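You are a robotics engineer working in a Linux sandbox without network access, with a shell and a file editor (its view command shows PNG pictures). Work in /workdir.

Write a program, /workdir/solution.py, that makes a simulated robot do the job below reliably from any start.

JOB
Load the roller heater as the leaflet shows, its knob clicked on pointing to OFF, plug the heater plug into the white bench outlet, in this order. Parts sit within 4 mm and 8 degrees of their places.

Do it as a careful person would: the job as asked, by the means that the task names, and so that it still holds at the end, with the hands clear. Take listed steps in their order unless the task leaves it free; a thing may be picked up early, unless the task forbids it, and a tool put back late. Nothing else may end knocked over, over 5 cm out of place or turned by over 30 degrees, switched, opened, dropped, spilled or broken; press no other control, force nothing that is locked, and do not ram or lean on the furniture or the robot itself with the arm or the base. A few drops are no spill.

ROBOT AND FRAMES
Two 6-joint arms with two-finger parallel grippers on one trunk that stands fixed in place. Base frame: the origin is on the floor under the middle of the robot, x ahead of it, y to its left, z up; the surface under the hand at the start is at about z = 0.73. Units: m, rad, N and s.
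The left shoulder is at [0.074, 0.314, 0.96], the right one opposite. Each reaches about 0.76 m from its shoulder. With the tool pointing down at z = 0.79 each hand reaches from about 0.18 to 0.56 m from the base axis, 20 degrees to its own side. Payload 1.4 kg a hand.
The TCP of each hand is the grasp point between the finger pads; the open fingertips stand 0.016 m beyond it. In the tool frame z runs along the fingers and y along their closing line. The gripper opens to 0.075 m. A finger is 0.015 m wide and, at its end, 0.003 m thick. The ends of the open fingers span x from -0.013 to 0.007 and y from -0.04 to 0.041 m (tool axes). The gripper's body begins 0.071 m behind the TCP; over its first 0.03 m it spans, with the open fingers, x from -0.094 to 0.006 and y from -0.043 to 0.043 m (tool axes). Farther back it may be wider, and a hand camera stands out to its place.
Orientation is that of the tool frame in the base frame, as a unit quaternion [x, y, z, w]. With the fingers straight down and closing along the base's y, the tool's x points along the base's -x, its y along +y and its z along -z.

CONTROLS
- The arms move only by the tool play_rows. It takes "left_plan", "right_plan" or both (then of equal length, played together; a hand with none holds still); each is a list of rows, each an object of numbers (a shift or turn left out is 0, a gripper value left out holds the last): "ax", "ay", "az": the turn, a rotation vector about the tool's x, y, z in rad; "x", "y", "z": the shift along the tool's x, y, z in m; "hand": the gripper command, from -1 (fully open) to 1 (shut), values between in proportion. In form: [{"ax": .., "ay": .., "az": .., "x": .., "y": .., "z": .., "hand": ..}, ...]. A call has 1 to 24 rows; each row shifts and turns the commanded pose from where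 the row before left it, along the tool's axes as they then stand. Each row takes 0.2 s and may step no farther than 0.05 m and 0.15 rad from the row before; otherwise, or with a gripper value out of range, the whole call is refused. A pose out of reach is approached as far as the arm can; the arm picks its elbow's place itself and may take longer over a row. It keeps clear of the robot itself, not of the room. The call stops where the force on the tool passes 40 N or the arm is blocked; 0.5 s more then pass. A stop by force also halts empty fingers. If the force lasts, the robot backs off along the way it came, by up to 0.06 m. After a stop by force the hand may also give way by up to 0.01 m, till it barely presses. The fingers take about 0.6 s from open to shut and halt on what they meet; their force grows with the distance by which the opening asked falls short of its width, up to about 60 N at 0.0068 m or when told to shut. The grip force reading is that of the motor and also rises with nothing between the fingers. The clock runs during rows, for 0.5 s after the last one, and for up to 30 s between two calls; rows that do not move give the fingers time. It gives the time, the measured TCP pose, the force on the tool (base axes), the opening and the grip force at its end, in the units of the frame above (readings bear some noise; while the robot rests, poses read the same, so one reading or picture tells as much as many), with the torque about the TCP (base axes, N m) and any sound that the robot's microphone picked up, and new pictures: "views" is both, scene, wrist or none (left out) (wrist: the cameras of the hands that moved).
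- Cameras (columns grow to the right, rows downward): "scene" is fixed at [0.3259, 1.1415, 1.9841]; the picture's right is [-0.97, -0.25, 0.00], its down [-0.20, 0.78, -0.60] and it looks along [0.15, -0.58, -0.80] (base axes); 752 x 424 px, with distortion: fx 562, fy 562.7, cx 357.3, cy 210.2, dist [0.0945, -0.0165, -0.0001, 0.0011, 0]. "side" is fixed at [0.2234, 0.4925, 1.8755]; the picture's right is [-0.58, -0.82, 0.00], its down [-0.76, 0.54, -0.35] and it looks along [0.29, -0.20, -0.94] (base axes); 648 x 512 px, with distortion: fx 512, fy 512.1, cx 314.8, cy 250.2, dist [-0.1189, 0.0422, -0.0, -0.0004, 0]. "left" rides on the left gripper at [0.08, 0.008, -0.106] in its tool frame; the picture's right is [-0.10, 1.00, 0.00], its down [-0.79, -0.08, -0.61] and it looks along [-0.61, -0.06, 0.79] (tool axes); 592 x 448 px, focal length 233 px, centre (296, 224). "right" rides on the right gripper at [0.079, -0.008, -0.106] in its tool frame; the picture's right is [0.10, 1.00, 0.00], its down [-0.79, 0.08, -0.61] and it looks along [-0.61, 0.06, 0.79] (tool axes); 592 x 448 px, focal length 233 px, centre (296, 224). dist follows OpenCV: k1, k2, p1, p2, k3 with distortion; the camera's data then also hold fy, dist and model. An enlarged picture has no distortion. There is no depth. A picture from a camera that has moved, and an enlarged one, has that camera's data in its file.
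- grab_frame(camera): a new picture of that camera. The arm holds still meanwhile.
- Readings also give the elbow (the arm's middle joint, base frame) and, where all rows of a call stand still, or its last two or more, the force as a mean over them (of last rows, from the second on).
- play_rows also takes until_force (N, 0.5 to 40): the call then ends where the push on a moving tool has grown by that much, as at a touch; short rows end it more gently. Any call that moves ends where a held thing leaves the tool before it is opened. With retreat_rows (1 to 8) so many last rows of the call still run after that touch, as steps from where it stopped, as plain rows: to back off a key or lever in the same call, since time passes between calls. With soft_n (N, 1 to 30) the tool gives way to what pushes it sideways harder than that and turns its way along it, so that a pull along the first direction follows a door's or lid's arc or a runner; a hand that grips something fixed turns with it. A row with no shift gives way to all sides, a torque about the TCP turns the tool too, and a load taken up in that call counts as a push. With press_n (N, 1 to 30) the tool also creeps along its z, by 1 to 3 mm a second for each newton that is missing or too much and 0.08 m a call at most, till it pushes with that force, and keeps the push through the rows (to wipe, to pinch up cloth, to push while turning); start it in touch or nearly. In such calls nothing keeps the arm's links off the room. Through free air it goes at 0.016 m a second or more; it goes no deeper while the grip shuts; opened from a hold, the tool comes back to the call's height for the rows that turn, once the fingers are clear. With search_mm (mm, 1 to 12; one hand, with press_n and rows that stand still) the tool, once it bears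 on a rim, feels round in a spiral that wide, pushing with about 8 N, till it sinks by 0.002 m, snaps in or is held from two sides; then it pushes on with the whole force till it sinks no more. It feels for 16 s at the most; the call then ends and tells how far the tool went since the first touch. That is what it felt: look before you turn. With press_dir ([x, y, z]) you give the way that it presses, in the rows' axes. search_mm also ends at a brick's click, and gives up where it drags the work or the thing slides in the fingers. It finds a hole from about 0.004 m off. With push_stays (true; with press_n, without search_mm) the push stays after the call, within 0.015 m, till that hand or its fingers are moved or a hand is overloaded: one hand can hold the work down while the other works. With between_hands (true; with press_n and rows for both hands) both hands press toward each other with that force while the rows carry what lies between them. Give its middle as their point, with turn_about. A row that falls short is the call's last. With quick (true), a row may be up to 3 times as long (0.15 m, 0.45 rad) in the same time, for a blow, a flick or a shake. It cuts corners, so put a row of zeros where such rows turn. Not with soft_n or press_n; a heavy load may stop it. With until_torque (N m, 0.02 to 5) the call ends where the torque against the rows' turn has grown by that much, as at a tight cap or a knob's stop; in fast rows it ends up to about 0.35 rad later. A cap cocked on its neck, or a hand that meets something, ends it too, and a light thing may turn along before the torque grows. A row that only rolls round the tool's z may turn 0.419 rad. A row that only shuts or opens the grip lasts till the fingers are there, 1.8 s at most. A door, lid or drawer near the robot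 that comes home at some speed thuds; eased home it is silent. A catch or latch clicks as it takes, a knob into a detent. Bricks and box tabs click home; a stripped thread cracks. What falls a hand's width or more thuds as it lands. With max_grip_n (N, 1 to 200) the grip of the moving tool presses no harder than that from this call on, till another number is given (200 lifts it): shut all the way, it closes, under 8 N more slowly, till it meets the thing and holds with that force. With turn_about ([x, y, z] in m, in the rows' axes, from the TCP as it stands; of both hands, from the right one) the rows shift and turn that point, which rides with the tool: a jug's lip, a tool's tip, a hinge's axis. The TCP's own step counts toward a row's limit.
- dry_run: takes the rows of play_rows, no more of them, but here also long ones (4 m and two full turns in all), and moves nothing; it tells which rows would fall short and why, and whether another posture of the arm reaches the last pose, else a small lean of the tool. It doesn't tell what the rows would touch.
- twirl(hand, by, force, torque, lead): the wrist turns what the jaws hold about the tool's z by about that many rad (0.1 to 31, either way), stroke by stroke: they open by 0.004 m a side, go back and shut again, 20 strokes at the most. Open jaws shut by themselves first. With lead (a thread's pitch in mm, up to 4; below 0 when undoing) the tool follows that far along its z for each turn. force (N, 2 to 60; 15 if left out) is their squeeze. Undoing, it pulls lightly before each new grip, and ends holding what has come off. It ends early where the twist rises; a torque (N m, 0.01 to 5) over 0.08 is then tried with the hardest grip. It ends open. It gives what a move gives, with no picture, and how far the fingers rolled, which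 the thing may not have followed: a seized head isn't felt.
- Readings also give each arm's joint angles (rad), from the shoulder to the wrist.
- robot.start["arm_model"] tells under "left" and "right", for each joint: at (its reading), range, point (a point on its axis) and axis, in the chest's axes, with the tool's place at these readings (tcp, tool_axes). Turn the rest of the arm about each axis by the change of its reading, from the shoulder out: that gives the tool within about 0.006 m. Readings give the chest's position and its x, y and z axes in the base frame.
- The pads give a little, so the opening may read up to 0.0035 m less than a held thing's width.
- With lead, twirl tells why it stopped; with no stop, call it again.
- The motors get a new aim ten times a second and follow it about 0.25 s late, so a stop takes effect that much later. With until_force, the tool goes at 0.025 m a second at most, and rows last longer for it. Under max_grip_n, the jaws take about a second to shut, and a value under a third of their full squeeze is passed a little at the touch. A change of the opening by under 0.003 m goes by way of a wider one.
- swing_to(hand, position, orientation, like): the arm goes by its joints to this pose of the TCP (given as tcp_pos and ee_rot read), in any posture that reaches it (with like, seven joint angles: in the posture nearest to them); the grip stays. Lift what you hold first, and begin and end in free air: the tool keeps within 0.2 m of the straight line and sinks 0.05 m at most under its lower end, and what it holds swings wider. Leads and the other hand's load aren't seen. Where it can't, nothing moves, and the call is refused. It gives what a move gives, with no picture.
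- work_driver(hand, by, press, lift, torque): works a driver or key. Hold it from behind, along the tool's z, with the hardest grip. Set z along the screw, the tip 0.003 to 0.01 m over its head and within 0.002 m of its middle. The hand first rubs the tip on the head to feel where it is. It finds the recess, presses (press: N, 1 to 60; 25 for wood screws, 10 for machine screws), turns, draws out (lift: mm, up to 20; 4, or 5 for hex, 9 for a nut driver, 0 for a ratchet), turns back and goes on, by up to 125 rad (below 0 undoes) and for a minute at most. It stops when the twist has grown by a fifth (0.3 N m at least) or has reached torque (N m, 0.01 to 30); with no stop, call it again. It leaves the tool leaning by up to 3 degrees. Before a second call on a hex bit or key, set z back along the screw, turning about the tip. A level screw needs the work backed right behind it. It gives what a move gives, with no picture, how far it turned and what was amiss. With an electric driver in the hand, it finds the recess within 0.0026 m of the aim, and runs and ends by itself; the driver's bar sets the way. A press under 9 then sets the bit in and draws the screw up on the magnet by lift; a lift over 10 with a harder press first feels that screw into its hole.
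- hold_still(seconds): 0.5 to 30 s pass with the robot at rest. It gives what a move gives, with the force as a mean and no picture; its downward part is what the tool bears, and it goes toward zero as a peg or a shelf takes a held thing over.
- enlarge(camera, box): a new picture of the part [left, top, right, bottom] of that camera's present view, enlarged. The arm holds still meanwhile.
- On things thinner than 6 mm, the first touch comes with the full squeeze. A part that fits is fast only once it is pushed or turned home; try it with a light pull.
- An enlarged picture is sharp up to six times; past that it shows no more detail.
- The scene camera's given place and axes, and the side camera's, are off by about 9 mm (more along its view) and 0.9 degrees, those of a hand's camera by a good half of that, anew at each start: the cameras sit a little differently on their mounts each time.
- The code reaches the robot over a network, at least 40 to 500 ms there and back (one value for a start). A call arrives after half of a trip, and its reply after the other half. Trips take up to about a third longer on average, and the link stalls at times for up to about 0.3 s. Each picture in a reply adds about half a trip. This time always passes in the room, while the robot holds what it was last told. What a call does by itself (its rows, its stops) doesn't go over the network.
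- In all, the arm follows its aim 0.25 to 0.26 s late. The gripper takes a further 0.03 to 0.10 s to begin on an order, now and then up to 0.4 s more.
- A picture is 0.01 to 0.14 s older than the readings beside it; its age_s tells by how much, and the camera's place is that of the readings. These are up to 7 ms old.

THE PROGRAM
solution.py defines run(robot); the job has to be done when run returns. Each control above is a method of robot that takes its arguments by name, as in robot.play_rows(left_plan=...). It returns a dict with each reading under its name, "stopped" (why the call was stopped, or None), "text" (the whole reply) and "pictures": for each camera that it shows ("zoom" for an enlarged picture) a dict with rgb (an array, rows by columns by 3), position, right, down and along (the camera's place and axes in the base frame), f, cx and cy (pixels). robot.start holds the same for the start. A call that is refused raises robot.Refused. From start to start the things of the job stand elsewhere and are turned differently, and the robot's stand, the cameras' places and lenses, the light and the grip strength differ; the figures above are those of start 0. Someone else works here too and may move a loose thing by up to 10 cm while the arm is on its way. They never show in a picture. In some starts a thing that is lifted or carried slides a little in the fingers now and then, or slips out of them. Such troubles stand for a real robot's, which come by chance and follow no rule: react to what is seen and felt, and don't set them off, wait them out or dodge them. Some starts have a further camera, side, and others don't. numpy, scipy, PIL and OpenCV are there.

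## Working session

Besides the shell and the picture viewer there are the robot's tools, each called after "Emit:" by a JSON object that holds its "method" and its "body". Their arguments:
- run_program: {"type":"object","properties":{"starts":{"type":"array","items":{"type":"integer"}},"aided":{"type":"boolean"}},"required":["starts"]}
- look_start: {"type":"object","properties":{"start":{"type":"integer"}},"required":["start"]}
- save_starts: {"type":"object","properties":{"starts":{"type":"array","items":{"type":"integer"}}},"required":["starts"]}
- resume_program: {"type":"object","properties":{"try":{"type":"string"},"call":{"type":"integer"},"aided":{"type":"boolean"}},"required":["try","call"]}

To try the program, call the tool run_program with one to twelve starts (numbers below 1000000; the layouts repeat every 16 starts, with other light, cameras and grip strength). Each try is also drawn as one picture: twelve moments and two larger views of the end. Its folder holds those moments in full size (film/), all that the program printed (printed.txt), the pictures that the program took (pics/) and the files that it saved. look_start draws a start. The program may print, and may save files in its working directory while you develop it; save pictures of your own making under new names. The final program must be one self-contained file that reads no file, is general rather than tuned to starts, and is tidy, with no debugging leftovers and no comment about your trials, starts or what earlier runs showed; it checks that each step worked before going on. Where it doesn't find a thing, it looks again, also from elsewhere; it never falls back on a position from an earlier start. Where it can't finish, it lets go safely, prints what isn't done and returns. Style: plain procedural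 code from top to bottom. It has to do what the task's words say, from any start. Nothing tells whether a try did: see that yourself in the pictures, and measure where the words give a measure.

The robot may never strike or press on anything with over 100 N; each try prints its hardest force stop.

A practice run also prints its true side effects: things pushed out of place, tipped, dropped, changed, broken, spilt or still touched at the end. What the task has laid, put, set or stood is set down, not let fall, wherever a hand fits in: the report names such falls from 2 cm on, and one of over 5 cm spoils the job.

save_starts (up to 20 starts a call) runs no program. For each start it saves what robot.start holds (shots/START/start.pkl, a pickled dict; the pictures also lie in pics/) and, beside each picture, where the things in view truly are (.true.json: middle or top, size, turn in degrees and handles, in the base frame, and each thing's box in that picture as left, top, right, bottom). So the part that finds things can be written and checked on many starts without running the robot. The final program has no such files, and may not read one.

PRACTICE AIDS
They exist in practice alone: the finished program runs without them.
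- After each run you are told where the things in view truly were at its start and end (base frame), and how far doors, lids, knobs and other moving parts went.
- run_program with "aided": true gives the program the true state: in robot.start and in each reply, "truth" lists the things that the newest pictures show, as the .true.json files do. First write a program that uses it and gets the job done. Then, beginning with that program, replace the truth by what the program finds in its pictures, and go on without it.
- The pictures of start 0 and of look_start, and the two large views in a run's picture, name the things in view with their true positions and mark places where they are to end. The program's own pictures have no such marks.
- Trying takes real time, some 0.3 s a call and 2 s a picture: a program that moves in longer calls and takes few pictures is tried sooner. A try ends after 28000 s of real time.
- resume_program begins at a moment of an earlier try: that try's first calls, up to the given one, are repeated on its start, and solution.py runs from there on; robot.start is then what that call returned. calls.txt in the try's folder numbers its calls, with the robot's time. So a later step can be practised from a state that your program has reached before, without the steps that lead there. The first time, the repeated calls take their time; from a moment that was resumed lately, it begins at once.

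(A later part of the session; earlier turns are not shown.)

```bash
cd /workdir; cat src/10_base.py src/20_arm.py src/35_move.py
```

```text
"""Load the roller heater as its leaflet shows and plug it into the bench outlet.

The arms' readings are several millimetres and degrees off, so both arms are first calibrated by looking at
the heater with their hand cameras. Everything else is found in hand-camera pictures too: first roughly, by
colour in a picture laid flat on a level plane, then exactly, by fitting the edges of a simple model.
Poses are 4 x 4 matrices in the base frame; lengths are in metres and angles in radians.
"""
import cv2
import numpy as np
from scipy.spatial.transform import Rotation

AXES = np.eye(3)
UP = AXES[2]
DEGREE = np.pi / 180
BENCH_Z = 0.73

ARMS = {}     # per hand: commanded pose, latest readings, calibration and what it carries
WORLD = {}    # what has been found: the heater, the outlet and the loose things


# ---------------------------------------------------------------- geometry

def unit(v):
    v = np.asarray(v, float)
    return v / np.maximum(np.linalg.norm(v, axis=-1, keepdims=True), 1e-12)


def wrapped(angle):
    return (angle + np.pi) % (2 * np.pi) - np.pi


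def pose_at(place=(0, 0, 0), turn=(0, 0, 0)):
    pose = np.eye(4)
    pose[:3, :3] = cv2.Rodrigues(np.array(turn, float))[0]
    pose[:3, 3] = place
    return pose


def inverse(pose):
    return np.linalg.inv(pose)


def carried(pose, points):
    """Points given in the frame of one or many poses, in the outer frame."""
    return np.asarray(points, float) @ np.swapaxes(pose[..., :3, :3], -1, -2) + (
        pose[..., None, :3, 3] if np.ndim(points) > 1 else pose[..., :3, 3])


def shifted(pose, shift):
    result = np.array(pose)
    result[..., :3, 3] += shift
    return result


def nudged(pose, change):
    """The pose shifted by change[:3] and turned about its own origin by change[3:], in base axes."""
    result = pose_at(pose[:3, 3] + change[:3], change[3:])
    result[:3, :3] = result[:3, :3] @ pose[:3, :3]
    return result


def change_to(goal, pose):
    """The change that nudges pose to goal; works on many poses at once."""
    turn = goal[..., :3, :3] @ np.swapaxes(pose[..., :3, :3], -1, -2)
    return np.concatenate([goal[..., :3, 3] - pose[..., :3, 3], Rotation.from_matrix(turn).as_rotvec()], -1)


def yaw_of(pose):
    return np.arctan2(pose[1, 0], pose[0, 0])


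def upright(pose):
    return pose[2, 2] > 0.9


def tool_pose(place, heading, pitch, roll=0.0):
    """Fingers down, leaning by pitch toward heading; the hand camera then stands on the far side from it."""
    angles = np.stack(np.broadcast_arrays(heading, np.pi - np.asarray(pitch), roll), -1)
    pose = np.zeros(angles.shape[:-1] + (4, 4))
    pose[..., :3, :3] = Rotation.from_euler("ZYZ", angles).as_matrix()
    pose[..., :3, 3] = place
    pose[..., 3, 3] = 1
    return pose


def combinations(*choices):
    return [grid.ravel() for grid in np.meshgrid(*choices, indexing="ij")]


def straight(start, goal, step=0.03, turn_step=0.1):
    """Poses along the straight way to goal, without the start."""
    change = change_to(goal, start)
    count = int(np.ceil(max(np.linalg.norm(change[:3]) / step, np.linalg.norm(change[3:]) / turn_step, 1e-3)))
    return np.array([nudged(start, change * (k + 1) / count) for k in range(count)])


# ---------------------------------------------------------------- the arms' kinematics

SHOULDER = {"left": np.array([0.06, 0.3, 0.96]), "right": np.array([0.06, -0.3, 0.96])}
SHOULDER_OUT, UPPER_ARM, FOREARM, FOREARM_BEND, WRIST_LINK = 0.02, 0.264, 0.25224, 0.2402, 0.074
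STRAIGHT_ELBOW = np.pi - FOREARM_BEND
TOOL_LENGTH, TOOL_SIDE = 0.1663, 0.044
JOINT_LOW = np.array([-1.45, -1.40, 0.25, -1.45, -1.45, -1.96])
JOINT_HIGH = np.array([1.45, 1.95, 2.75, 1.45, 1.45, 1.96])
LINK_WEIGHTS = np.array([11.8, 9.8, 4.4, 3.9, 6.9])


def chain(hand, joints):
    """The tool's pose and the torque of gravity about each joint, for one or many sets of joint angles."""
    swing, lift, elbow, nod, side, roll = (joints[..., k, None] for k in range(6))
    out = np.cos(swing) * [1, 0, 0] + np.sin(swing) * [0, 1, 0]
    across = np.cos(swing) * [0, 1, 0] - np.sin(swing) * [1, 0, 0]
    fore = elbow - lift - np.pi / 2
    wrist = np.cos(fore - nod) * out + np.sin(fore - nod) * UP
    normal = np.sin(fore - nod) * out - np.cos(fore - nod) * UP
    z = np.cos(side) * wrist + np.sin(side) * across
    sideways = np.cos(side) * across - np.sin(side) * wrist
    x = np.cos(roll) * normal + np.sin(roll) * sideways
    y = np.cos(roll) * sideways - np.sin(roll) * normal
    at_lift = SHOULDER[hand] + SHOULDER_OUT * out
    at_elbow = at_lift + UPPER_ARM * (np.sin(lift) * out + np.cos(lift) * UP)
    at_nod = at_elbow + FOREARM * (np.cos(fore + FOREARM_BEND) * out + np.sin(fore + FOREARM_BEND) * UP)
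    at_side = at_nod + WRIST_LINK * wrist
    tcp = at_side + TOOL_LENGTH * z + TOOL_SIDE * x
    pose = np.zeros(joints.shape[:-1] + (4, 4))
    pose[..., :3, :] = np.stack([x, y, z, tcp], -1)
    pose[..., 3, 3] = 1
    centres = [(at_lift + at_elbow) / 2, (at_elbow + at_nod) / 2, (at_nod + at_side) / 2, at_side + 0.04 * z,
               at_side + 0.07 * z]
    hinges = [(at_lift, across), (at_elbow, -across), (at_nod, across), (at_side, -normal), (at_side, z)]
    torques = np.zeros(joints.shape)
    for k, (place, axis) in enumerate(hinges):
        lever = sum(weight * (centre - place) for weight, centre in zip(LINK_WEIGHTS[k:], centres[k:]))
        torques[..., k + 1] = lever[..., 0] * axis[..., 1] - lever[..., 1] * axis[..., 0]
    return pose, torques


def joints_for(hand, pose):
    """Joint angles for one or many tool poses; beyond reach, those of the stretched arm."""
    x, z = pose[..., :3, 0], pose[..., :3, 2]
    wrist = pose[..., :3, 3] - TOOL_LENGTH * z - TOOL_SIDE * x - SHOULDER[hand]
    swing = np.arctan2(wrist[..., 1], wrist[..., 0])
    x_out, z_out = (v[..., 0] * np.cos(swing) + v[..., 1] * np.sin(swing) for v in (x, z))
    x_across, z_across = (v[..., 1] * np.cos(swing) - v[..., 0] * np.sin(swing) for v in (x, z))
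    side = np.arcsin(np.clip(z_across, -1, 1))
    slope = np.arctan2(z[..., 2], z_out)
    roll = np.arctan2(x_across / np.maximum(np.cos(side), 1e-6), x_out * np.sin(slope) - x[..., 2] * np.cos(slope))
    out = np.hypot(wrist[..., 0], wrist[..., 1]) - SHOULDER_OUT - WRIST_LINK * np.cos(slope)
    height = wrist[..., 2] - WRIST_LINK * np.sin(slope)
    span = np.clip(np.hypot(out, height), 0.02, UPPER_ARM + FOREARM - 1e-9)
    lift = np.pi / 2 - np.arctan2(height, out) - np.arccos(
        (UPPER_ARM ** 2 + span ** 2 - FOREARM ** 2) / (2 * UPPER_ARM * span))
    elbow = np.arccos((UPPER_ARM ** 2 + FOREARM ** 2 - span ** 2) / (2 * UPPER_ARM * FOREARM)) - FOREARM_BEND
    return np.stack([swing, lift, elbow, wrapped(elbow - lift - np.pi / 2 - slope), side, roll], -1)


def joint_errors(hand, joints, errors):
    """True less read joint angles: a fixed offset and a sag under the arm's own weight."""
    return errors[:6] + errors[6:12] * chain(hand, joints)[1]


def trunk_pose(errors):
    """How the trunk truly stands: a little lower than read, and leaning."""
    chest = pose_at(SHOULDER["left"][2] * UP)
    return nudged(chest, np.r_[0, 0, errors[18:21], 0]) @ inverse(chest)


def true_pose(hand, read, errors=None):
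    errors = ARMS[hand]["errors"] if errors is None else errors
    joints = joints_for(hand, read)
    return trunk_pose(errors) @ chain(hand, joints + joint_errors(hand, joints, errors))[0]


def true_joints(hand, pose):
    return joints_for(hand, inverse(trunk_pose(ARMS[hand]["errors"])) @ pose)


def read_joints(hand, pose):
    """What the joints read when the tool truly has this pose."""
    joints = true_joints(hand, pose)
    return joints - joint_errors(hand, joints, ARMS[hand]["errors"])


def joint_room(hand, pose):
    """How far the joint nearest to its limit is from it; below zero out of reach or too near the robot's body."""
    joints = read_joints(hand, pose)
    camera = carried(chain(hand, joints)[0], ARMS[hand]["mount"][:3, 3])
    room = np.minimum(np.minimum(joints - JOINT_LOW, JOINT_HIGH - joints).min(-1),
                      15 * (camera[..., 0] - np.where(camera[..., 2] < 0.88, 0.194, 0.162)))
    return np.where(true_joints(hand, pose)[..., 2] > STRAIGHT_ELBOW - 0.01, -1.0, room)


def tool_of(hand):
    """The tool's true pose now."""
    return true_pose(hand, ARMS[hand]["read"])


def azimuth(hand, place):
    return np.arctan2(place[1] - SHOULDER[hand][1], place[0] - SHOULDER[hand][0])


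# ---------------------------------------------------------------- moving

OPEN_GAP = 0.075
SWING_PLAY = 0.0018    # backlash of the first joint, which no weight takes up
UNEXPLORED = [(0.6, 0.3, 0, 0.5, 0.9, 0, BENCH_Z + 0.105)]    # an obstacle as high as anything on the bench
ANY_ROLLER = [(0.6, 0.3, 0, 0.5, 0.9, 0, BENCH_Z + 0.055)]    # a roller may have been moved to anywhere


def take_readings(reply):
    for hand, arm in ARMS.items():
        arm["raw"] = pose_at(reply[hand + "_tcp_pos"], Rotation.from_quat(reply[hand + "_ee_rot"]).as_rotvec())
        joints = joints_for(hand, arm["raw"])
        arm["swing"] = np.clip(arm.get("swing", joints[0]), joints[0] - SWING_PLAY, joints[0] + SWING_PLAY)
        arm["read"] = chain(hand, np.r_[arm["swing"], joints[1:]])[0]
        arm["joints"] = reply[hand + "_joint angles"]
        arm["gap"] = reply[hand + "_finger_gap"]
        arm["force"] = np.array(reply[hand + "_wrist_force"])
        slipped = f"({hand} hand): the held thing left the tool" in (reply.get("stopped") or "")
        if arm["load"] is not None and (slipped or arm["gap"] < arm["load"]["width"] - 0.008):
            note("lost", hand, arm["load"]["kind"], arm["gap"], tool_of(hand)[:3, 3])  #DBG
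            note_fall(hand)


def begin(start):
    WORLD.clear()
    WORLD.update(heater=pose_at((1, 0, BENCH_Z)), things=[], unexplored=UNEXPLORED, lost=None)
    for hand in SHOULDER:
        ARMS[hand] = {"errors": USUAL_ERRORS, "fingertips": [], "sightings": [], "lag": np.zeros(6), "load": None,
                      "unsure": False,
                      "bench colour": np.array([90.0, 130.0, 120.0])}
    take_readings(start)
    for hand, arm in ARMS.items():
        picture = start["pictures"][hand]
        arm["mount"] = inverse(arm["raw"]) @ given_pose(picture)
        arm["picture size"], arm["f"] = picture["rgb"].shape[1::-1], picture["f"]
        arm["command"] = arm["read"]


def play(robot, hand, commands, gap=None, **options):
    """Take the commanded pose through these poses, one a row. Gives the last reply."""
    arm = ARMS[hand]
    rows = []
    for command in commands:
        step = inverse(arm["command"]) @ command
        values = np.r_[step[:3, 3], Rotation.from_matrix(step[:3, :3]).as_rotvec()]
        rows.append(dict(zip(("x", "y", "z", "ax", "ay", "az"), values.tolist())))
        arm["command"] = command
    if gap is not None:
        rows[0]["hand"] = float(np.clip(1 - 2 * gap / OPEN_GAP, -1, 1))
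    for first in range(0, len(rows), 24):
        reply = robot.play_rows(**{hand + "_plan": rows[first:first + 24]}, **options)
        take_readings(reply)
        astray = np.linalg.norm(arm["read"][:3, 3] - commands[min(first + 24, len(rows)) - 1][:3, 3]) > 0.025
        if reply["stopped"] or astray or "out of reach" in reply["text"] or {"press_n", "soft_n"} & set(options):
            arm.update(command=arm["read"], lag=np.zeros(6), unsure=True)
            note("resync", hand, reply["stopped"], astray, arm["force"])  #DBG
            break
    return reply


def follow(robot, hand, stretches, speed=0.2, gap=None, **options):
    """Follow stretches of true tool poses, easing into and out of each. Gives the last reply."""
    arm = ARMS[hand]
    commands = [arm["command"]]
    for stretch in stretches:
        aims = [nudged(pose, arm["lag"]) for pose in chain(hand, read_joints(hand, stretch))[0]]
        poses = np.array([commands[-1]] + aims)
        changes = change_to(poses[1:], poses[:-1])
        lengths = np.max([np.linalg.norm(changes[:, :3], axis=1), np.linalg.norm(changes[:, 3:], axis=1) / 3.2,
                          np.abs(np.diff(joints_for(hand, poses), axis=0)).max(1) / 5], 0)
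        marks = np.r_[0, np.cumsum(lengths + 1e-9)]
        count = int(np.ceil(1.45 * marks[-1] / (0.2 * speed)))
        time = np.arange(1, count + 1) / count
        for mark in marks[-1] * (0.25 * time + 0.75 * np.sin(time * np.pi / 2) ** 2) * (1 - 1e-9):
            k = min(np.searchsorted(marks, mark), len(changes)) - 1
            commands.append(nudged(poses[k], changes[k] * (mark - marks[k]) / (marks[k + 1] - marks[k])))
    return play(robot, hand, commands[1:] + commands[-1:], gap, **options)


def move(robot, hand, goal, speed=0.12, gap=None, **options):
    """Go straight to a true pose. Tells whether nothing stopped the move."""
    return not follow(robot, hand, [goal[None]], speed, gap, **options)["stopped"]


def settle(robot, hand, goal, tolerance=0.0008, tries=3, back=UP):
    """Come down to rest at a pose in spite of the joints' friction, by coming in anew with a corrected aim."""
    if not move(robot, hand, goal, 0.08):
        return False
    for attempt in range(tries + 1):
        miss = change_to(goal, tool_of(hand))
        note("settle", hand, attempt, miss * 1e3)  #DBG
        if attempt == tries or (np.linalg.norm(miss[:2]) < tolerance and abs(miss[2]) < max(tolerance, 0.003)):
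            break
        ARMS[hand]["lag"] = ARMS[hand]["lag"] + miss * [0.9, 0.9, 0.7, 0.7, 0.7, 0.7]
        if follow(robot, hand, [shifted(goal, 0.011 * back)[None], goal[None]], 0.06)["stopped"]:
            return False
    return np.linalg.norm(miss[:3]) < 0.006


def set_gap(robot, hand, gap):
    play(robot, hand, [ARMS[hand]["command"]], gap)


def grip(robot, hand, force):
    """Shut the fingers and give the width that they hold."""
    play(robot, hand, [ARMS[hand]["command"]] * 2, 0.0, max_grip_n=force)
    return ARMS[hand]["gap"]


# ---------------------------------------------------------------- keeping clear of things
# An obstacle is an upright block with round corners: x, y, yaw, half length, half width, corner radius, top.

def hand_points(hand, gap):
    """Points on the surface of the hand and its camera, in the tool's frame."""
    heights, backs, thicknesses = np.array(FINGER[::-1]).T
    points = []
    for z in (0.016, 0.009, 0.001, -0.009, -0.02, -0.032, -0.045, -0.058):
        back, thick = np.interp(z, heights, backs), np.interp(z, heights, thicknesses)
        points += [(x, sign * (gap / 2 + y), z) for x in np.linspace(back, 0.006, 2 + int((0.006 - back) / 0.014))
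                   for y in (0, thick) for sign in (-1, 1)]
    for z, wide in ((-0.068, max(gap / 2 + 0.028, 0.044)), (-0.09, 0.044)):
        points += [(x, y, z) for x in (-0.094, 0.007) for y in np.linspace(-wide, wide, 9)]
        points += [(x, y, z) for x in np.linspace(-0.08, -0.008, 5) for y in (-wide, wide)]
    points += [(0.03 * np.cos(a) - TOOL_SIDE, 0.03 * np.sin(a), z) for a in np.arange(8) * np.pi / 4
               for z in (-0.12, -0.16, -0.2)]
    mount = ARMS[hand]["mount"]
    camera = carried(mount, np.transpose(combinations((-0.011, 0, 0.011), (-0.011, 0.011), (-0.022, 0))))
    rod = np.linspace((-0.01, 0, -0.125), camera.mean(0), 9)
    return np.vstack([points, camera, rod + (0, 0, 0.005)])


def distances(points, obstacles):
    """For each point, how far it is from the nearest obstacle or the bench; below zero inside one."""
    points = np.asarray(points, np.float32)
    result = points[..., 2] - BENCH_Z
    low, high = points.reshape(-1, 3).min(0), points.reshape(-1, 3).max(0)
    for x, y, yaw, length, width, radius, top in np.asarray(obstacles).tolist():
        size = length + width + radius + 0.03
        if top < low[2] - 0.03 or not (low[0] - size < x < high[0] + size and low[1] - size < y < high[1] + size):
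            continue
        near = points[..., 2] < top + 0.03
        dx, dy, dz = (points[near] - np.float32([x, y, top])).T
        a = np.abs(dx * np.cos(yaw) + dy * np.sin(yaw)) - length
        b = np.abs(dy * np.cos(yaw) - dx * np.sin(yaw)) - width
        side = np.hypot(np.maximum(a, 0), np.maximum(b, 0)) + np.minimum(np.maximum(a, b), 0) - radius
        away = np.hypot(np.maximum(side, 0), np.maximum(dz, 0)) + np.minimum(np.maximum(side, dz), 0)
        result[near] = np.minimum(result[near], away)
    return np.minimum(result, 0.03)


def clearance(poses, points, obstacles):
    return distances(carried(poses, points), obstacles).min(-1)


def block(pose, length, width, radius, top, centre=(0, 0)):
    return (*carried(pose, (*centre, 0))[:2], yaw_of(pose), length, width, radius, top)


def heater_blocks():
    heater = WORLD["heater"]
    body = block(heater, BODY_X - 0.015, (BODY_Y[1] - BODY_Y[0]) / 2 - 0.015, 0.015, heater[2, 3] + BODY_Z,
                 (0, sum(BODY_Y) / 2))
    return [body, block(heater, PLATE_X, PLATE_Y, 0, heater[2, 3] + PLATE_Z)] + [
        block(heater, 0, 0, ROWS[kind]["peg"], heater[2, 3] + PEG_TOP, (x, y)) for kind, x, y in PEGS]


def obstacles(but=None):
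    """The heater, the leaflet behind it and all things that are not in a hand, but this one."""
    found = heater_blocks() + [block(WORLD["heater"], *LEAFLET)] + WORLD["unexplored"]
    for thing in WORLD["things"]:
        if thing is not but and thing["state"] != "held":
            found += blocks_of(thing)
    return found


def raised(hand, pose, level):
    """The pose lifted to a level, and drawn in toward the shoulder as far as that takes."""
    inward = unit((SHOULDER[hand] - pose[:3, 3]) * [1, 1, 0])
    if level <= pose[2, 3]:
        return pose
    trials = np.array([shifted(pose, (level - pose[2, 3]) * UP + draw * inward) for draw in np.arange(0, 0.1, 0.004)])
    return trials[(joint_room(hand, trials) > min(joint_room(hand, pose), 0) - 1e-6).argmax()]


def way_between(hand, start, goal, gap, margin=0.02):
    """Stretches up, over and down that keep the hand and its load clear of everything, or None."""
    load = ARMS[hand]["load"]
    points = np.vstack([hand_points(hand, gap)] + ([] if load is None else [carried(load["offset"], points_of(load["kind"]))]))
    blocks, least_room = obstacles() + ANY_ROLLER, min(joint_room(hand, start), 0) - 0.06
    for needed in (margin, margin / 2):
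        for level in np.arange(min(start[2, 3], goal[2, 3]), max(start[2, 3], goal[2, 3]) + 0.2, 0.015):
            top, over = raised(hand, start, level), raised(hand, goal, level)
            ends = joints_for(hand, np.array([top, over]))
            count = 3 + int(np.abs(ends[1] - ends[0]).max() / 0.04)
            arc = chain(hand, np.linspace(*ends, count))[0]
            if joint_room(hand, arc).min() > least_room and clearance(arc, points, blocks).min() >= needed:
                return [top[None]] * (top is not start) + [arc[1:]] + [goal[None]] * (over is not goal)
    return None


def travel(robot, hand, goal, gap=None, speed=0.2):
    """Go to a true pose by a clear way. Tells whether the tool got there."""
    arm = ARMS[hand]
    way = way_between(hand, tool_of(hand), goal, max(arm["gap"], gap or 0))
    if way is None:
        note("no way", hand, goal[:3, 3])  #DBG
        return False
    arm["lag"] = np.zeros(6)
    if follow(robot, hand, way, speed, gap)["stopped"]:
        return False
    if arm["unsure"]:
        renew_command(robot, hand, chain(hand, read_joints(hand, goal))[0])
    return np.linalg.norm((tool_of(hand) - goal)[:3, 3]) < 0.015


def renew_command(robot, hand, command):
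    """In free air, set the commanded pose outright, since stops and pressing have moved it by an unknown bit."""
    arm = ARMS[hand]
    note("renew", change_to(arm["read"], command) * 1e3)  #DBG
    try:
        take_readings(robot.swing_to(hand=hand, position=command[:3, 3].tolist(), like=list(arm["joints"]),
                                     orientation=Rotation.from_matrix(command[:3, :3]).as_quat().tolist()))
    except robot.Refused:
        note("refused")  #DBG
        return
    note("renewed", change_to(arm["read"], command) * 1e3)  #DBG
    arm.update(command=command, unsure=False)


def press_down(robot, hand, force, rows=8, **options):
    """Press straight down with a force, without moving otherwise."""
    return play(robot, hand, [ARMS[hand]["command"]] * rows, press_n=force,
                press_dir=(-tool_of(hand)[2, :3]).tolist(), **options)


def park(robot, hand):
    side = 1 if hand == "left" else -1
    goal = tool_pose((0.25, 0.52 * side, 0.98), 0.5 * side, 0.0)
    return np.linalg.norm((goal - tool_of(hand))[:3, 3]) < 0.03 or travel(robot, hand, goal)


def other(hand):
    return "right" if hand == "left" else "left"
```

```bash
cd /workdir; cat src/25_shapes.py src/30_vision.py
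```

```text
# ---------------------------------------------------------------- shapes

# Sections of a finger: height along the tool's z, the x of its back edge, its thickness.
FINGER = [(0.016, -0.005, 0.003), (-0.003, -0.018, 0.005), (-0.058, -0.07, 0.026)]
FINGERTIP = (0.005, 0.0016, 0.016)

# The heater's frame: on the bench under the middle of the dark plate, x to the back row, y away from the knob.
PLATE_X, PLATE_Y, PLATE_Z = 0.0799, 0.1109, 0.04
BODY_X, BODY_Y, BODY_Z, BAND_Z = 0.092, (-0.188, 0.122), 0.0362, 0.0216
WELL, WELL_RADIUS = (0.045, -0.151), 0.0205
SHAFT, SHAFT_TOP = (-0.045, -0.151), 0.048
PEG_TOP = 0.0895
LEAFLET = (0.08, 0.23, 0, BENCH_Z + 0.3, (0.29, 0.2))    # the room that is kept free for its stand
ROWS = {"large": {"x": 0.049, "count": 4, "pitch": 0.055, "peg": 0.0115, "tip": 0.0089},
        "medium": {"x": -0.005, "count": 4, "pitch": 0.055, "peg": 0.0085, "tip": 0.006},
        "small": {"x": -0.052, "count": 5, "pitch": 0.043, "peg": 0.006, "tip": 0.0035}}
PEGS = [(kind, row["x"], (k - (row["count"] - 1) / 2) * row["pitch"])
        for kind, row in ROWS.items() for k in range(row["count"])]
# Where the foot of each part comes to rest, and how far above that it first meets the heater.
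SEAT_Z = {"large": 0.042, "medium": 0.042, "small": 0.042, "knob": BODY_Z, "pot": BAND_Z, "cover": BODY_Z}
ENTRY = {"large": 0.0475, "medium": 0.0475, "small": 0.0475, "knob": 0.012, "pot": 0.015, "cover": 0.068,
         "plug": 0.021}


def heater_edges(eye):
    plate = rectangle(-PLATE_X, PLATE_X, -PLATE_Y, PLATE_Y, PLATE_Z, 0.006, (24, 16), 1)
    plate[facing(plate, eye), 2] = BODY_Z
    body = rectangle(-BODY_X, BODY_X, *BODY_Y, BODY_Z, 0.015, (28, 16), -1)
    body[facing(body, eye), 2] = BAND_Z
    rows = [plate, body, ring([*WELL, BODY_Z], WELL_RADIUS, 16, 1)]
    for kind, x, y in PEGS:
        rows += [flanks(x, y, ROWS[kind]["peg"], PLATE_Z + 0.012, PEG_TOP - 0.008, eye, 4),
                 ring([x, y, PEG_TOP], ROWS[kind]["tip"], 10)]
    rows = np.vstack(rows)
    pegs = [(x, y, ROWS[kind]["peg"], PLATE_Z, PEG_TOP) for kind, x, y in PEGS]
    return rows[~behind_posts(rows[:, :3], eye, pegs)]


# Round things, each in a frame at the middle of its foot: radius and height.
ROUND = {"large": (0.0187, 0.062), "medium": (0.0148, 0.062), "small": (0.0118, 0.062),
         "pot": (0.02, 0.044), "knob": (0.015, 0.018)}
POINTER = (0.001, 0.014, 0.0015)


def round_edges(kind, eye):
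    radius, height = ROUND[kind]
    top, foot = ring([0, 0, height - 0.0007], radius - 0.0001, 28), ring([0, 0, 0.0003], radius - 0.0001, 28)
    rows = [top[facing(top, eye) == (eye[2] < height)], foot[facing(foot, eye) == (eye[2] > 0)]]
    if kind in ROWS:
        rows.append(flanks(0, 0, radius - 0.0011, 0.008, height - 0.008, eye, 12))
    else:
        rows.append(flanks(0, 0, radius, 0.002, height - 0.002, eye, 8))
    if eye[2] > height + 0.01:
        if kind == "knob":
            rows.append(rectangle(*POINTER[:2], -POINTER[2], POINTER[2], height, 0.0005, (2, 10), -1))
        else:
            rows.append(ring([0, 0, height], 0.0166, 32, -1) if kind == "pot" else ring([0, 0, height], 0.004, 10, -1))
    return np.vstack(rows)


# The cover's frame is at the middle of its foot, with y along the handle: half sizes of the box and the handle.
COVER, HANDLE = (0.0838, 0.1146, 0.0402), (0.0075, 0.0348, 0.009)
HANDLE_Z = 2 * COVER[2] + HANDLE[2]


def cover_edges(eye):
    return np.vstack([box_outline((0, 0, COVER[2]), COVER, 0.0045, eye, (16, 20, 8)),
                      box_outline((0, 0, HANDLE_Z), HANDLE, 0.003, eye, (4, 14, 4))])


# The frames of the outlet and the plug meet when it is plugged in: z out of the outlet, x toward the round pin.
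OUTLET_Z, OUTLET_PLATE, OUTLET_BASE, OUTLET_RING = 0.036, 0.04, 0.06, 0.025
ROUND_PIN, BLADES = (0.0079, 0.0), [(-0.004, -0.00635), (-0.004, 0.00635)]
PLUG = (0.0138, 0.0128, 0.01485)    # half sizes of the body
PIN_LENGTH, BLADE_LENGTH = 0.021, 0.0162


def outlet_edges(eye):
    return np.vstack([ring([0, 0, 0], OUTLET_RING, 32, 1), ring([*ROUND_PIN, 0], 0.0028, 12, 1),
                      box_outline((0, 0, -0.004), (OUTLET_PLATE, OUTLET_PLATE, 0.004), 0.002, eye, (10, 10, 1))] +
                     [rectangle(x - 0.0038, x + 0.0038, y - 0.0013, y + 0.0013, 0, 0.0002, (1, 5), 1)
                      for x, y in BLADES])


def plug_body_edges(eye):
    return box_outline((0, 0, PLUG[2]), PLUG, 0.0035, eye, (10, 10, 10), 1)


def plug_edges(eye):
    pins = np.vstack([flanks(*ROUND_PIN, 0.00235, 0.002 - PIN_LENGTH, -0.001, eye, 8)] +
                     [box_outline((*blade, -BLADE_LENGTH / 2), (0.0032, 0.0007, BLADE_LENGTH / 2), 0.0002, eye, (2, 0, 4))
                      for blade in BLADES])
    sight = np.linspace(0, 0.04, 20)[:, None, None] * unit(eye - pins[:, :3]) + pins[:, :3]
    return np.vstack([plug_body_edges(eye), pins[~(np.abs(sight - (0, 0, PLUG[2])) < PLUG).all(2).any(0)]])


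COUNTS = {"large": 4, "medium": 4, "small": 5, "pot": 1, "knob": 1, "cover": 1, "outlet": 1, "plug": 1}


def resting_poses(kind):
    """The ways in which a thing can rest on the bench, with its middle over the origin; the usual way first."""
    on_its_side = pose_at(turn=(0, -np.pi / 2, 0))
    if kind == "plug":
        return [shifted(on_its_side @ pose_at((0, 0, -PLUG[2]), k * np.pi / 2 * UP), PLUG[k % 2] * UP) for k in range(4)]
    if kind == "cover":
        return [pose_at()]
    return [pose_at(), shifted(on_its_side, (ROUND[kind][1] / 2, 0, ROUND[kind][0]))]


def model_of(kind):
    return {"cover": cover_edges, "outlet": outlet_edges, "plug": plug_edges}.get(
        kind, lambda eye: round_edges(kind, eye))


# ---------------------------------------------------------------- pictures

def project(view, points):
    """Pixel positions of points; those behind the camera land far outside the picture."""
    local = (np.asarray(points) - view["pose"][:3, 3]) @ view["pose"][:3, :3]
    pixels = local[..., :2] / np.maximum(local[..., 2:], 1e-3) * view["f"] + view["centre"]
    return np.where(local[..., 2:] > 1e-3, np.clip(pixels, -5000, 5000), -5000)


def ray(view, pixel):
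    return unit(view["pose"][:3, :3] @ np.r_[(np.asarray(pixel) - view["centre"]) / view["f"], 1])


def sample(image, pixels, outside=None):
    flat = np.asarray(pixels, np.float32).reshape(-1, 2)
    grid = np.concatenate([flat, np.zeros((-len(flat) % 1024, 2), np.float32)]).reshape(-1, 1024, 2)
    border = cv2.BORDER_REPLICATE if outside is None else cv2.BORDER_CONSTANT
    values = cv2.remap(image, grid, None, cv2.INTER_LINEAR, borderMode=border, borderValue=(outside or 0,) * 3)
    return values.reshape((-1,) + image.shape[2:])[:len(flat)].reshape(np.shape(pixels)[:-1] + image.shape[2:])


def in_sight(view, points):
    """Which points lie in the picture and not behind the hand."""
    return sample(view["mask"], project(view, points), outside=255) == 0


def mask_off(view, points):
    """Mark the picture as hidden behind the convex body with these corners."""
    cv2.fillConvexPoly(view["mask"], cv2.convexHull(project(view, points).astype(np.int32)), 255)


def mask_hand(view, tool, gap):
    for sign in (-1, 1):
        for part in (FINGER[:2], FINGER[1:]):
            mask_off(view, carried(tool, [(x, sign * (gap / 2 + y), z + 0.0015) for z, back, thick in part
                                          for x in (back, 0.0075) for y in (-0.0015, thick + 0.0015)]))
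    wide = max(gap / 2 + 0.03, 0.048)
    mask_off(view, carried(tool, np.transpose(combinations((-0.094, 0.008), (-wide, wide), (-0.055, -0.1)))))


def view_from(hand, picture, read, gap):
    """A hand camera's picture with the camera's true pose, and the hand masked off."""
    tool = true_pose(hand, read)
    view = {"hand": hand, "read": read, "tool": tool, "f": picture["f"],
            "centre": np.array([picture["cx"], picture["cy"]]) - 0.5,
            "pose": tool @ camera_mount(hand, ARMS[hand]["errors"]),
            "image": cv2.GaussianBlur(picture["rgb"].astype(np.float32), (0, 0), 0.7),
            "mask": np.pad(np.zeros(np.array(picture["rgb"].shape[:2]) - 6, np.uint8), 3, constant_values=255)}
    mask_hand(view, tool, gap)
    return view


def camera_mount(hand, errors):
    return ARMS[hand]["mount"] @ pose_at(errors[12:15], errors[15:18])


def given_pose(picture):
    axes = Rotation.from_matrix(np.transpose([picture["right"], picture["down"], picture["along"]]))
    return pose_at(picture["position"], axes.as_rotvec())


def look(robot, hand, around=None, radius=0.06):
    """A new picture of the hand's camera with the arm at rest, enlarged on a place if one is given."""
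    arm = ARMS[hand]
    take_readings(robot.hold_still(seconds=0.6))
    whole, box = np.array(arm["picture size"]), None
    if around is not None:
        local = carried(inverse(tool_of(hand) @ camera_mount(hand, arm["errors"])), around)
        depth = max(local[2], 0.03)
        zoom = min(whole[1] / (2 * arm["f"] * radius / depth), 6)
        size = np.round(whole / zoom)
        corner = np.round(np.clip(local[:2] / depth * arm["f"] + (whole - size) / 2, 0, whole - size))
        box = [int(v) for v in (*corner, *(corner + size))] if zoom > 1.15 else None
    for _ in range(3):
        reply = robot.enlarge(camera=hand, box=box) if box else robot.grab_frame(camera=hand)
        picture = reply["pictures"]["zoom" if box else hand]
        crept = np.linalg.norm(picture["position"] - (arm["raw"] @ arm["mount"])[:3, 3])
        if crept < 0.002:
            break
        note("crept", crept)  #DBG
        take_readings(robot.hold_still(seconds=0.5))
    return view_from(hand, picture, arm["read"], arm["gap"])


def recalibrated(view):
    """An earlier picture with the camera's pose by the present calibration."""
    tool = true_pose(view["hand"], view["read"])
    return dict(view, tool=tool, pose=tool @ camera_mount(view["hand"], ARMS[view["hand"]]["errors"]))


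def level_grid(low, high, z, cell):
    """Points of a level plane, in rows along x and columns along y."""
    xs, ys = np.arange(low[0], high[0], cell), np.arange(low[1], high[1], cell)
    return np.stack(np.broadcast_arrays(xs[:, None], ys[None, :], z), -1)


def laid_flat(view, grid):
    """The picture's colours at the points of a grid, and where the grid is in sight."""
    pixels = project(view, grid)
    return sample(view["image"], pixels), sample(view["mask"], pixels, outside=255) == 0


def disc(radius, cell, hole=-1.0):
    """A filter that averages over a disc or a ring."""
    span = np.arange(-int(radius / cell) - 1, int(radius / cell) + 2) * cell
    distance = np.hypot(span[:, None], span[None, :])
    weights = np.clip((radius - distance) / cell + 0.5, 0, 1) * np.clip((distance - hole) / cell + 0.5, 0, 1)
    return (weights / weights.sum()).astype(np.float32)


def averaged(image, kernel):
    return cv2.filter2D(image.astype(np.float32), -1, kernel, borderType=cv2.BORDER_CONSTANT)


def peaks(score, least, apart):
    """Cells of the highest scores, at least so many cells apart, best first."""
    score = np.array(score, np.float32)
    found = []
    while score.max() > least and len(found) < 30:
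        cell = np.unravel_index(score.argmax(), score.shape)
        found.append(cell)
        cv2.circle(score, (int(cell[1]), int(cell[0])), int(apart), -1e9, -1)
    return found


# ---------------------------------------------------------------- fitting a model's edges to pictures
# A model is a function of the eye's place that gives the edges seen from there, one row for each sample:
# point, direction along the edge, outward direction, and +1 if it is brighter outside, -1 if darker, else 0.

def edges(points, along, outward, contrast=0):
    points = np.atleast_2d(points)
    return np.hstack([points, np.broadcast_to(along, points.shape), np.broadcast_to(outward, points.shape),
                      np.full((len(points), 1), contrast)])


def line(start, end, outward, count, contrast=0):
    start, end = np.array(start, float), np.array(end, float)
    points = start + (end - start) * ((np.arange(count) + 0.5) / count)[:, None]
    return edges(points, unit(end - start), np.array(outward, float), contrast)


def ring(centre, radius, count, contrast=0):
    angles = (np.arange(count) + 0.5) * 2 * np.pi / count
    outward = np.stack([np.cos(angles), np.sin(angles), 0 * angles], 1)
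    return edges(centre + radius * outward, outward[:, [1, 0, 2]] * [-1, 1, 0], outward, contrast)


def rectangle(x0, x1, y0, y1, z, corner, counts, contrast=0):
    return np.vstack([line([x, y0 + corner, z], [x, y1 - corner, z], [sign, 0, 0], counts[0], contrast)
                      for x, sign in ((x0, -1), (x1, 1))] +
                     [line([x0 + corner, y, z], [x1 - corner, y, z], [0, sign, 0], counts[1], contrast)
                      for y, sign in ((y0, -1), (y1, 1))])


def flanks(x, y, radius, z0, z1, eye, count, contrast=0):
    """The two outlines of an upright cylinder."""
    toward = np.arctan2(eye[1] - y, eye[0] - x)
    spread = np.arccos(min(radius / max(np.hypot(eye[0] - x, eye[1] - y), 1e-6), 1))
    sides = [np.array([np.cos(angle), np.sin(angle), 0]) for angle in (toward - spread, toward + spread)]
    return np.vstack([line(radius * side + [x, y, z0], radius * side + [x, y, z1], side, count, contrast)
                      for side in sides])


def box_outline(centre, half, rounding, eye, count, contrast=0):
    """The outline of a box with rounded edges."""
    inner, rows = np.array(half) - rounding, [np.zeros((0, 10))]
    for along, a, b in ((0, 1, 2), (1, 2, 0), (2, 0, 1)):
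        for signs in ((-1, -1), (-1, 1), (1, -1), (1, 1)):
            middle = np.array(centre, float)
            middle[[a, b]] += inner[[a, b]] * signs
            sight = eye - middle
            spread = np.arccos(min(rounding / max(np.hypot(sight[a], sight[b]), 1e-6), 1))
            for angle in np.arctan2(sight[b], sight[a]) + np.array([-spread, spread]):
                if np.cos(angle) * signs[0] > 0 and np.sin(angle) * signs[1] > 0:
                    outward, end = np.cos(angle) * AXES[a] + np.sin(angle) * AXES[b], inner[along] * AXES[along]
                    start = middle + rounding * outward
                    rows.append(line(start - end, start + end, outward, count[along], contrast))
    return np.vstack(rows)


def facing(rows, eye):
    return ((eye - rows[:, :3]) * rows[:, 6:9]).sum(1) > 0


def behind_posts(points, eye, posts):
    """Which points are hidden by upright cylinders (x, y, radius, foot, top) that they are no part of."""
    if len(posts) == 0:
        return np.zeros(len(points), bool)
    x, y, radius, foot, top = np.asarray(posts, float).T
    dx, dy, dz = (eye - points).T[:, :, None]
    px, py, pz = points[:, 0, None] - x, points[:, 1, None] - y, points[:, 2, None]
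    a, b, squared = dx * dx + dy * dy + 1e-12, px * dx + py * dy, px * px + py * py
    root = np.sqrt(np.maximum(b * b - a * (squared - (radius + 0.0005) ** 2), 0))
    dz = np.where(np.abs(dz) < 1e-6, 1e-6, dz)
    at_foot, at_top = (foot - pz) / dz, (top + 0.0005 - pz) / dz
    enters = np.maximum(np.maximum((-b - root) / a, np.minimum(at_foot, at_top)), 0)
    leaves = np.minimum(np.minimum((-b + root) / a, np.maximum(at_foot, at_top)), 1)
    own = (squared < (radius + 0.0015) ** 2) & (pz > foot - 0.001) & (pz < top + 0.001)
    own &= (squared > (radius - 0.0015) ** 2) | (pz > top - 0.001)
    return ((leaves > enters) & ~own).any(1)


def edges_in(view, model, pose, posts=()):
    """A model's visible edges: their rows, pixels and outward normals in the picture."""
    eye = view["pose"][:3, 3]
    rows = model(carried(inverse(pose), eye))
    points = carried(pose, rows[:, :3])
    seen = in_sight(view, points) & ~behind_posts(points, eye, posts)
    rows, points = rows[seen], points[seen]
    pixels = project(view, points)
    along, outward = (project(view, points + 1e-4 * rows[:, k:k + 3] @ pose[:3, :3].T) - pixels for k in (3, 6))
    normals = unit(along[:, ::-1] * [-1, 1])
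    return rows, pixels, normals * np.where((outward * normals).sum(1) < 0, -1, 1)[:, None]


def nearest_edges(view, pixels, normals, contrast, reach):
    """Along each normal: how many pixels away the best edge within reach lies, and its strength."""
    steps = np.arange(-int(2 * reach) - 3, int(2 * reach) + 4) / 2
    across = pixels[:, None] + normals[:, None] * steps[None, :, None]
    along = normals[:, None, ::-1] * [-1, 1]
    colours = sum(sample(view["image"], across + k * along) for k in (-1.2, 0, 1.2)) / 3
    slope, steps = (colours[:, 3:] - colours[:, :-3]) / 1.5, (steps[3:] + steps[:-3]) / 2
    strength = np.where(contrast[:, None] * slope.sum(2) < 0, 0, np.linalg.norm(slope, axis=2) / 3 ** 0.5)
    peak = (strength[:, 1:-1] >= strength[:, 2:]) & (strength[:, 1:-1] > strength[:, :-2])
    nearness = np.exp(-0.5 * (steps[1:-1] / (0.7 * reach)) ** 2)
    best = (np.sqrt(np.minimum(strength[:, 1:-1], 40)) * peak * nearness).argmax(1) + 1
    row = np.arange(len(pixels))
    before, top, after = (strength[row, best + k] for k in (-1, 0, 1))
    fraction = np.clip(0.5 * (before - after) / np.minimum(before - 2 * top + after, -1e-6), -1, 1)
    return steps[best] + fraction / 2, top * peak[row, best - 1]


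def fit_edges(views, model, pose, spread, reaches=(8, 5, 3, 2, 1.5), posts=(), axes=AXES, faint=2.0):
    """Move a model, by about spread at most along and about the axes, till its edges lie on those in the pictures.

    Gives the pose, the share of the visible edges that were met, and the information matrix of the pose.
    """
    weight = np.kron(np.eye(2), axes) / np.asarray(spread, float)
    start, prior = pose, weight @ weight.T
    for reach in reaches:
        matches = []
        for view in views:
            rows, pixels, normals = edges_in(view, model, pose, posts)
            if len(rows) >= 6:
                away, strength = nearest_edges(view, pixels, normals, rows[:, 9], reach)
                matches.append((view, rows[:, :3], pixels + normals * away[:, None], normals,
                                np.clip((strength - faint) / (3 * faint), 0, 1)))
        if not matches:
            return start, 0.0, prior
        trust = np.concatenate([match[4] for match in matches])
        for sharpness in (2.5, 3.0, 3.5, 4.0):
            slopes, misses = [], []
            for view, local, targets, normals, _ in matches:
                points = carried(pose, local)
                pixels = project(view, points)
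                camera = view["pose"][:3, :3]
                depth = (points - view["pose"][:3, 3]) @ camera[:, 2]
                slope = np.c_[normals * view["f"], -((pixels - view["centre"]) * normals).sum(1)] @ camera.T
                slope /= depth[:, None]
                slopes.append(np.hstack([slope, np.cross(points - pose[:3, 3], slope)]))
                misses.append(((targets - pixels) * normals).sum(1))
            slopes, misses = np.vstack(slopes), np.concatenate(misses)
            scale = max(0.5, reach / sharpness)
            weights = trust / (1 + (misses / scale) ** 2) ** 2 / (2 * scale) ** 2
            information = slopes.T @ (slopes * weights[:, None]) + prior
            pose = nudged(pose, np.linalg.solve(information,
                                                slopes.T @ (weights * misses) - prior @ change_to(pose, start)))
    return pose, float(((np.abs(misses) < 0.8) & (trust > 0)).mean()), information


def fit_or_seek(view, model, pose, spread, search, posts, axes=AXES, enough=0.75):
    """Fit a model that should be off by search at most; if that goes badly, seek it three times as far off."""
    widest = max(search * view["f"] / np.linalg.norm(pose[:3, 3] - view["pose"][:3, 3]), 3)
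    reaches = np.geomspace(widest, 1.5, 2 + int(np.log(widest / 1.5) / 0.45))
    fitted, share, _ = fit_edges([view], model, pose, spread, reaches, posts, axes)
    if share < enough:
        shift = (swung_onto_edges(view, model, pose, 2 * int(1.5 * widest), posts=posts) - pose)[:3, 3]
        second, second_share, _ = fit_edges([view], model, shifted(pose, shift), spread, reaches, posts, axes)
        if second_share > share:
            return second, second_share
    return fitted, share


def swung_onto_edges(view, model, pose, span, rolls=(0.0,), posts=()):
    """Coarse search: swing the model about the camera, by up to span pixels, onto the picture's edges."""
    soft = cv2.GaussianBlur(view["image"], (0, 0), 1.4)
    gradient = np.dstack([cv2.Sobel(soft, cv2.CV_32F, 1, 0), cv2.Sobel(soft, cv2.CV_32F, 0, 1)]) / 24
    gradient = np.pad(gradient, ((span, span), (span, span), (0, 0)))
    steps = np.arange(0, 2 * span + 1, 2)
    eye = pose_at(view["pose"][:3, 3])
    best, best_score = pose, -1
    for roll in rolls:
        rolled = eye @ pose_at(turn=roll * unit(pose[:3, 3] - eye[:3, 3])) @ inverse(eye) @ pose
        rows, pixels, normals = edges_in(view, model, rolled, posts)
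        if len(rows) < 6:
            continue
        score = np.zeros((len(steps), len(steps)))
        for (column, row), (nx, ny), contrast in zip(np.round(pixels).astype(int), normals, rows[:, 9]):
            patch = gradient[row:row + 2 * span + 1:2, column:column + 2 * span + 1:2]
            across, along = patch[..., :3] * nx + patch[..., 3:] * ny, patch[..., 3:] * nx - patch[..., :3] * ny
            strength = np.maximum((np.abs(across) - np.abs(along)).sum(2), 0)
            score += strength / (strength + 6) * (contrast * across.sum(2) >= 0) / len(rows)
        if score.max() > best_score:
            row, column = np.unravel_index(score.argmax(), score.shape)
            middle = pixels.mean(0)
            swing = np.cross(ray(view, middle), ray(view, middle + steps[[column, row]] - span))
            best, best_score = eye @ pose_at(turn=swing) @ inverse(eye) @ rolled, score.max()
    return best
```

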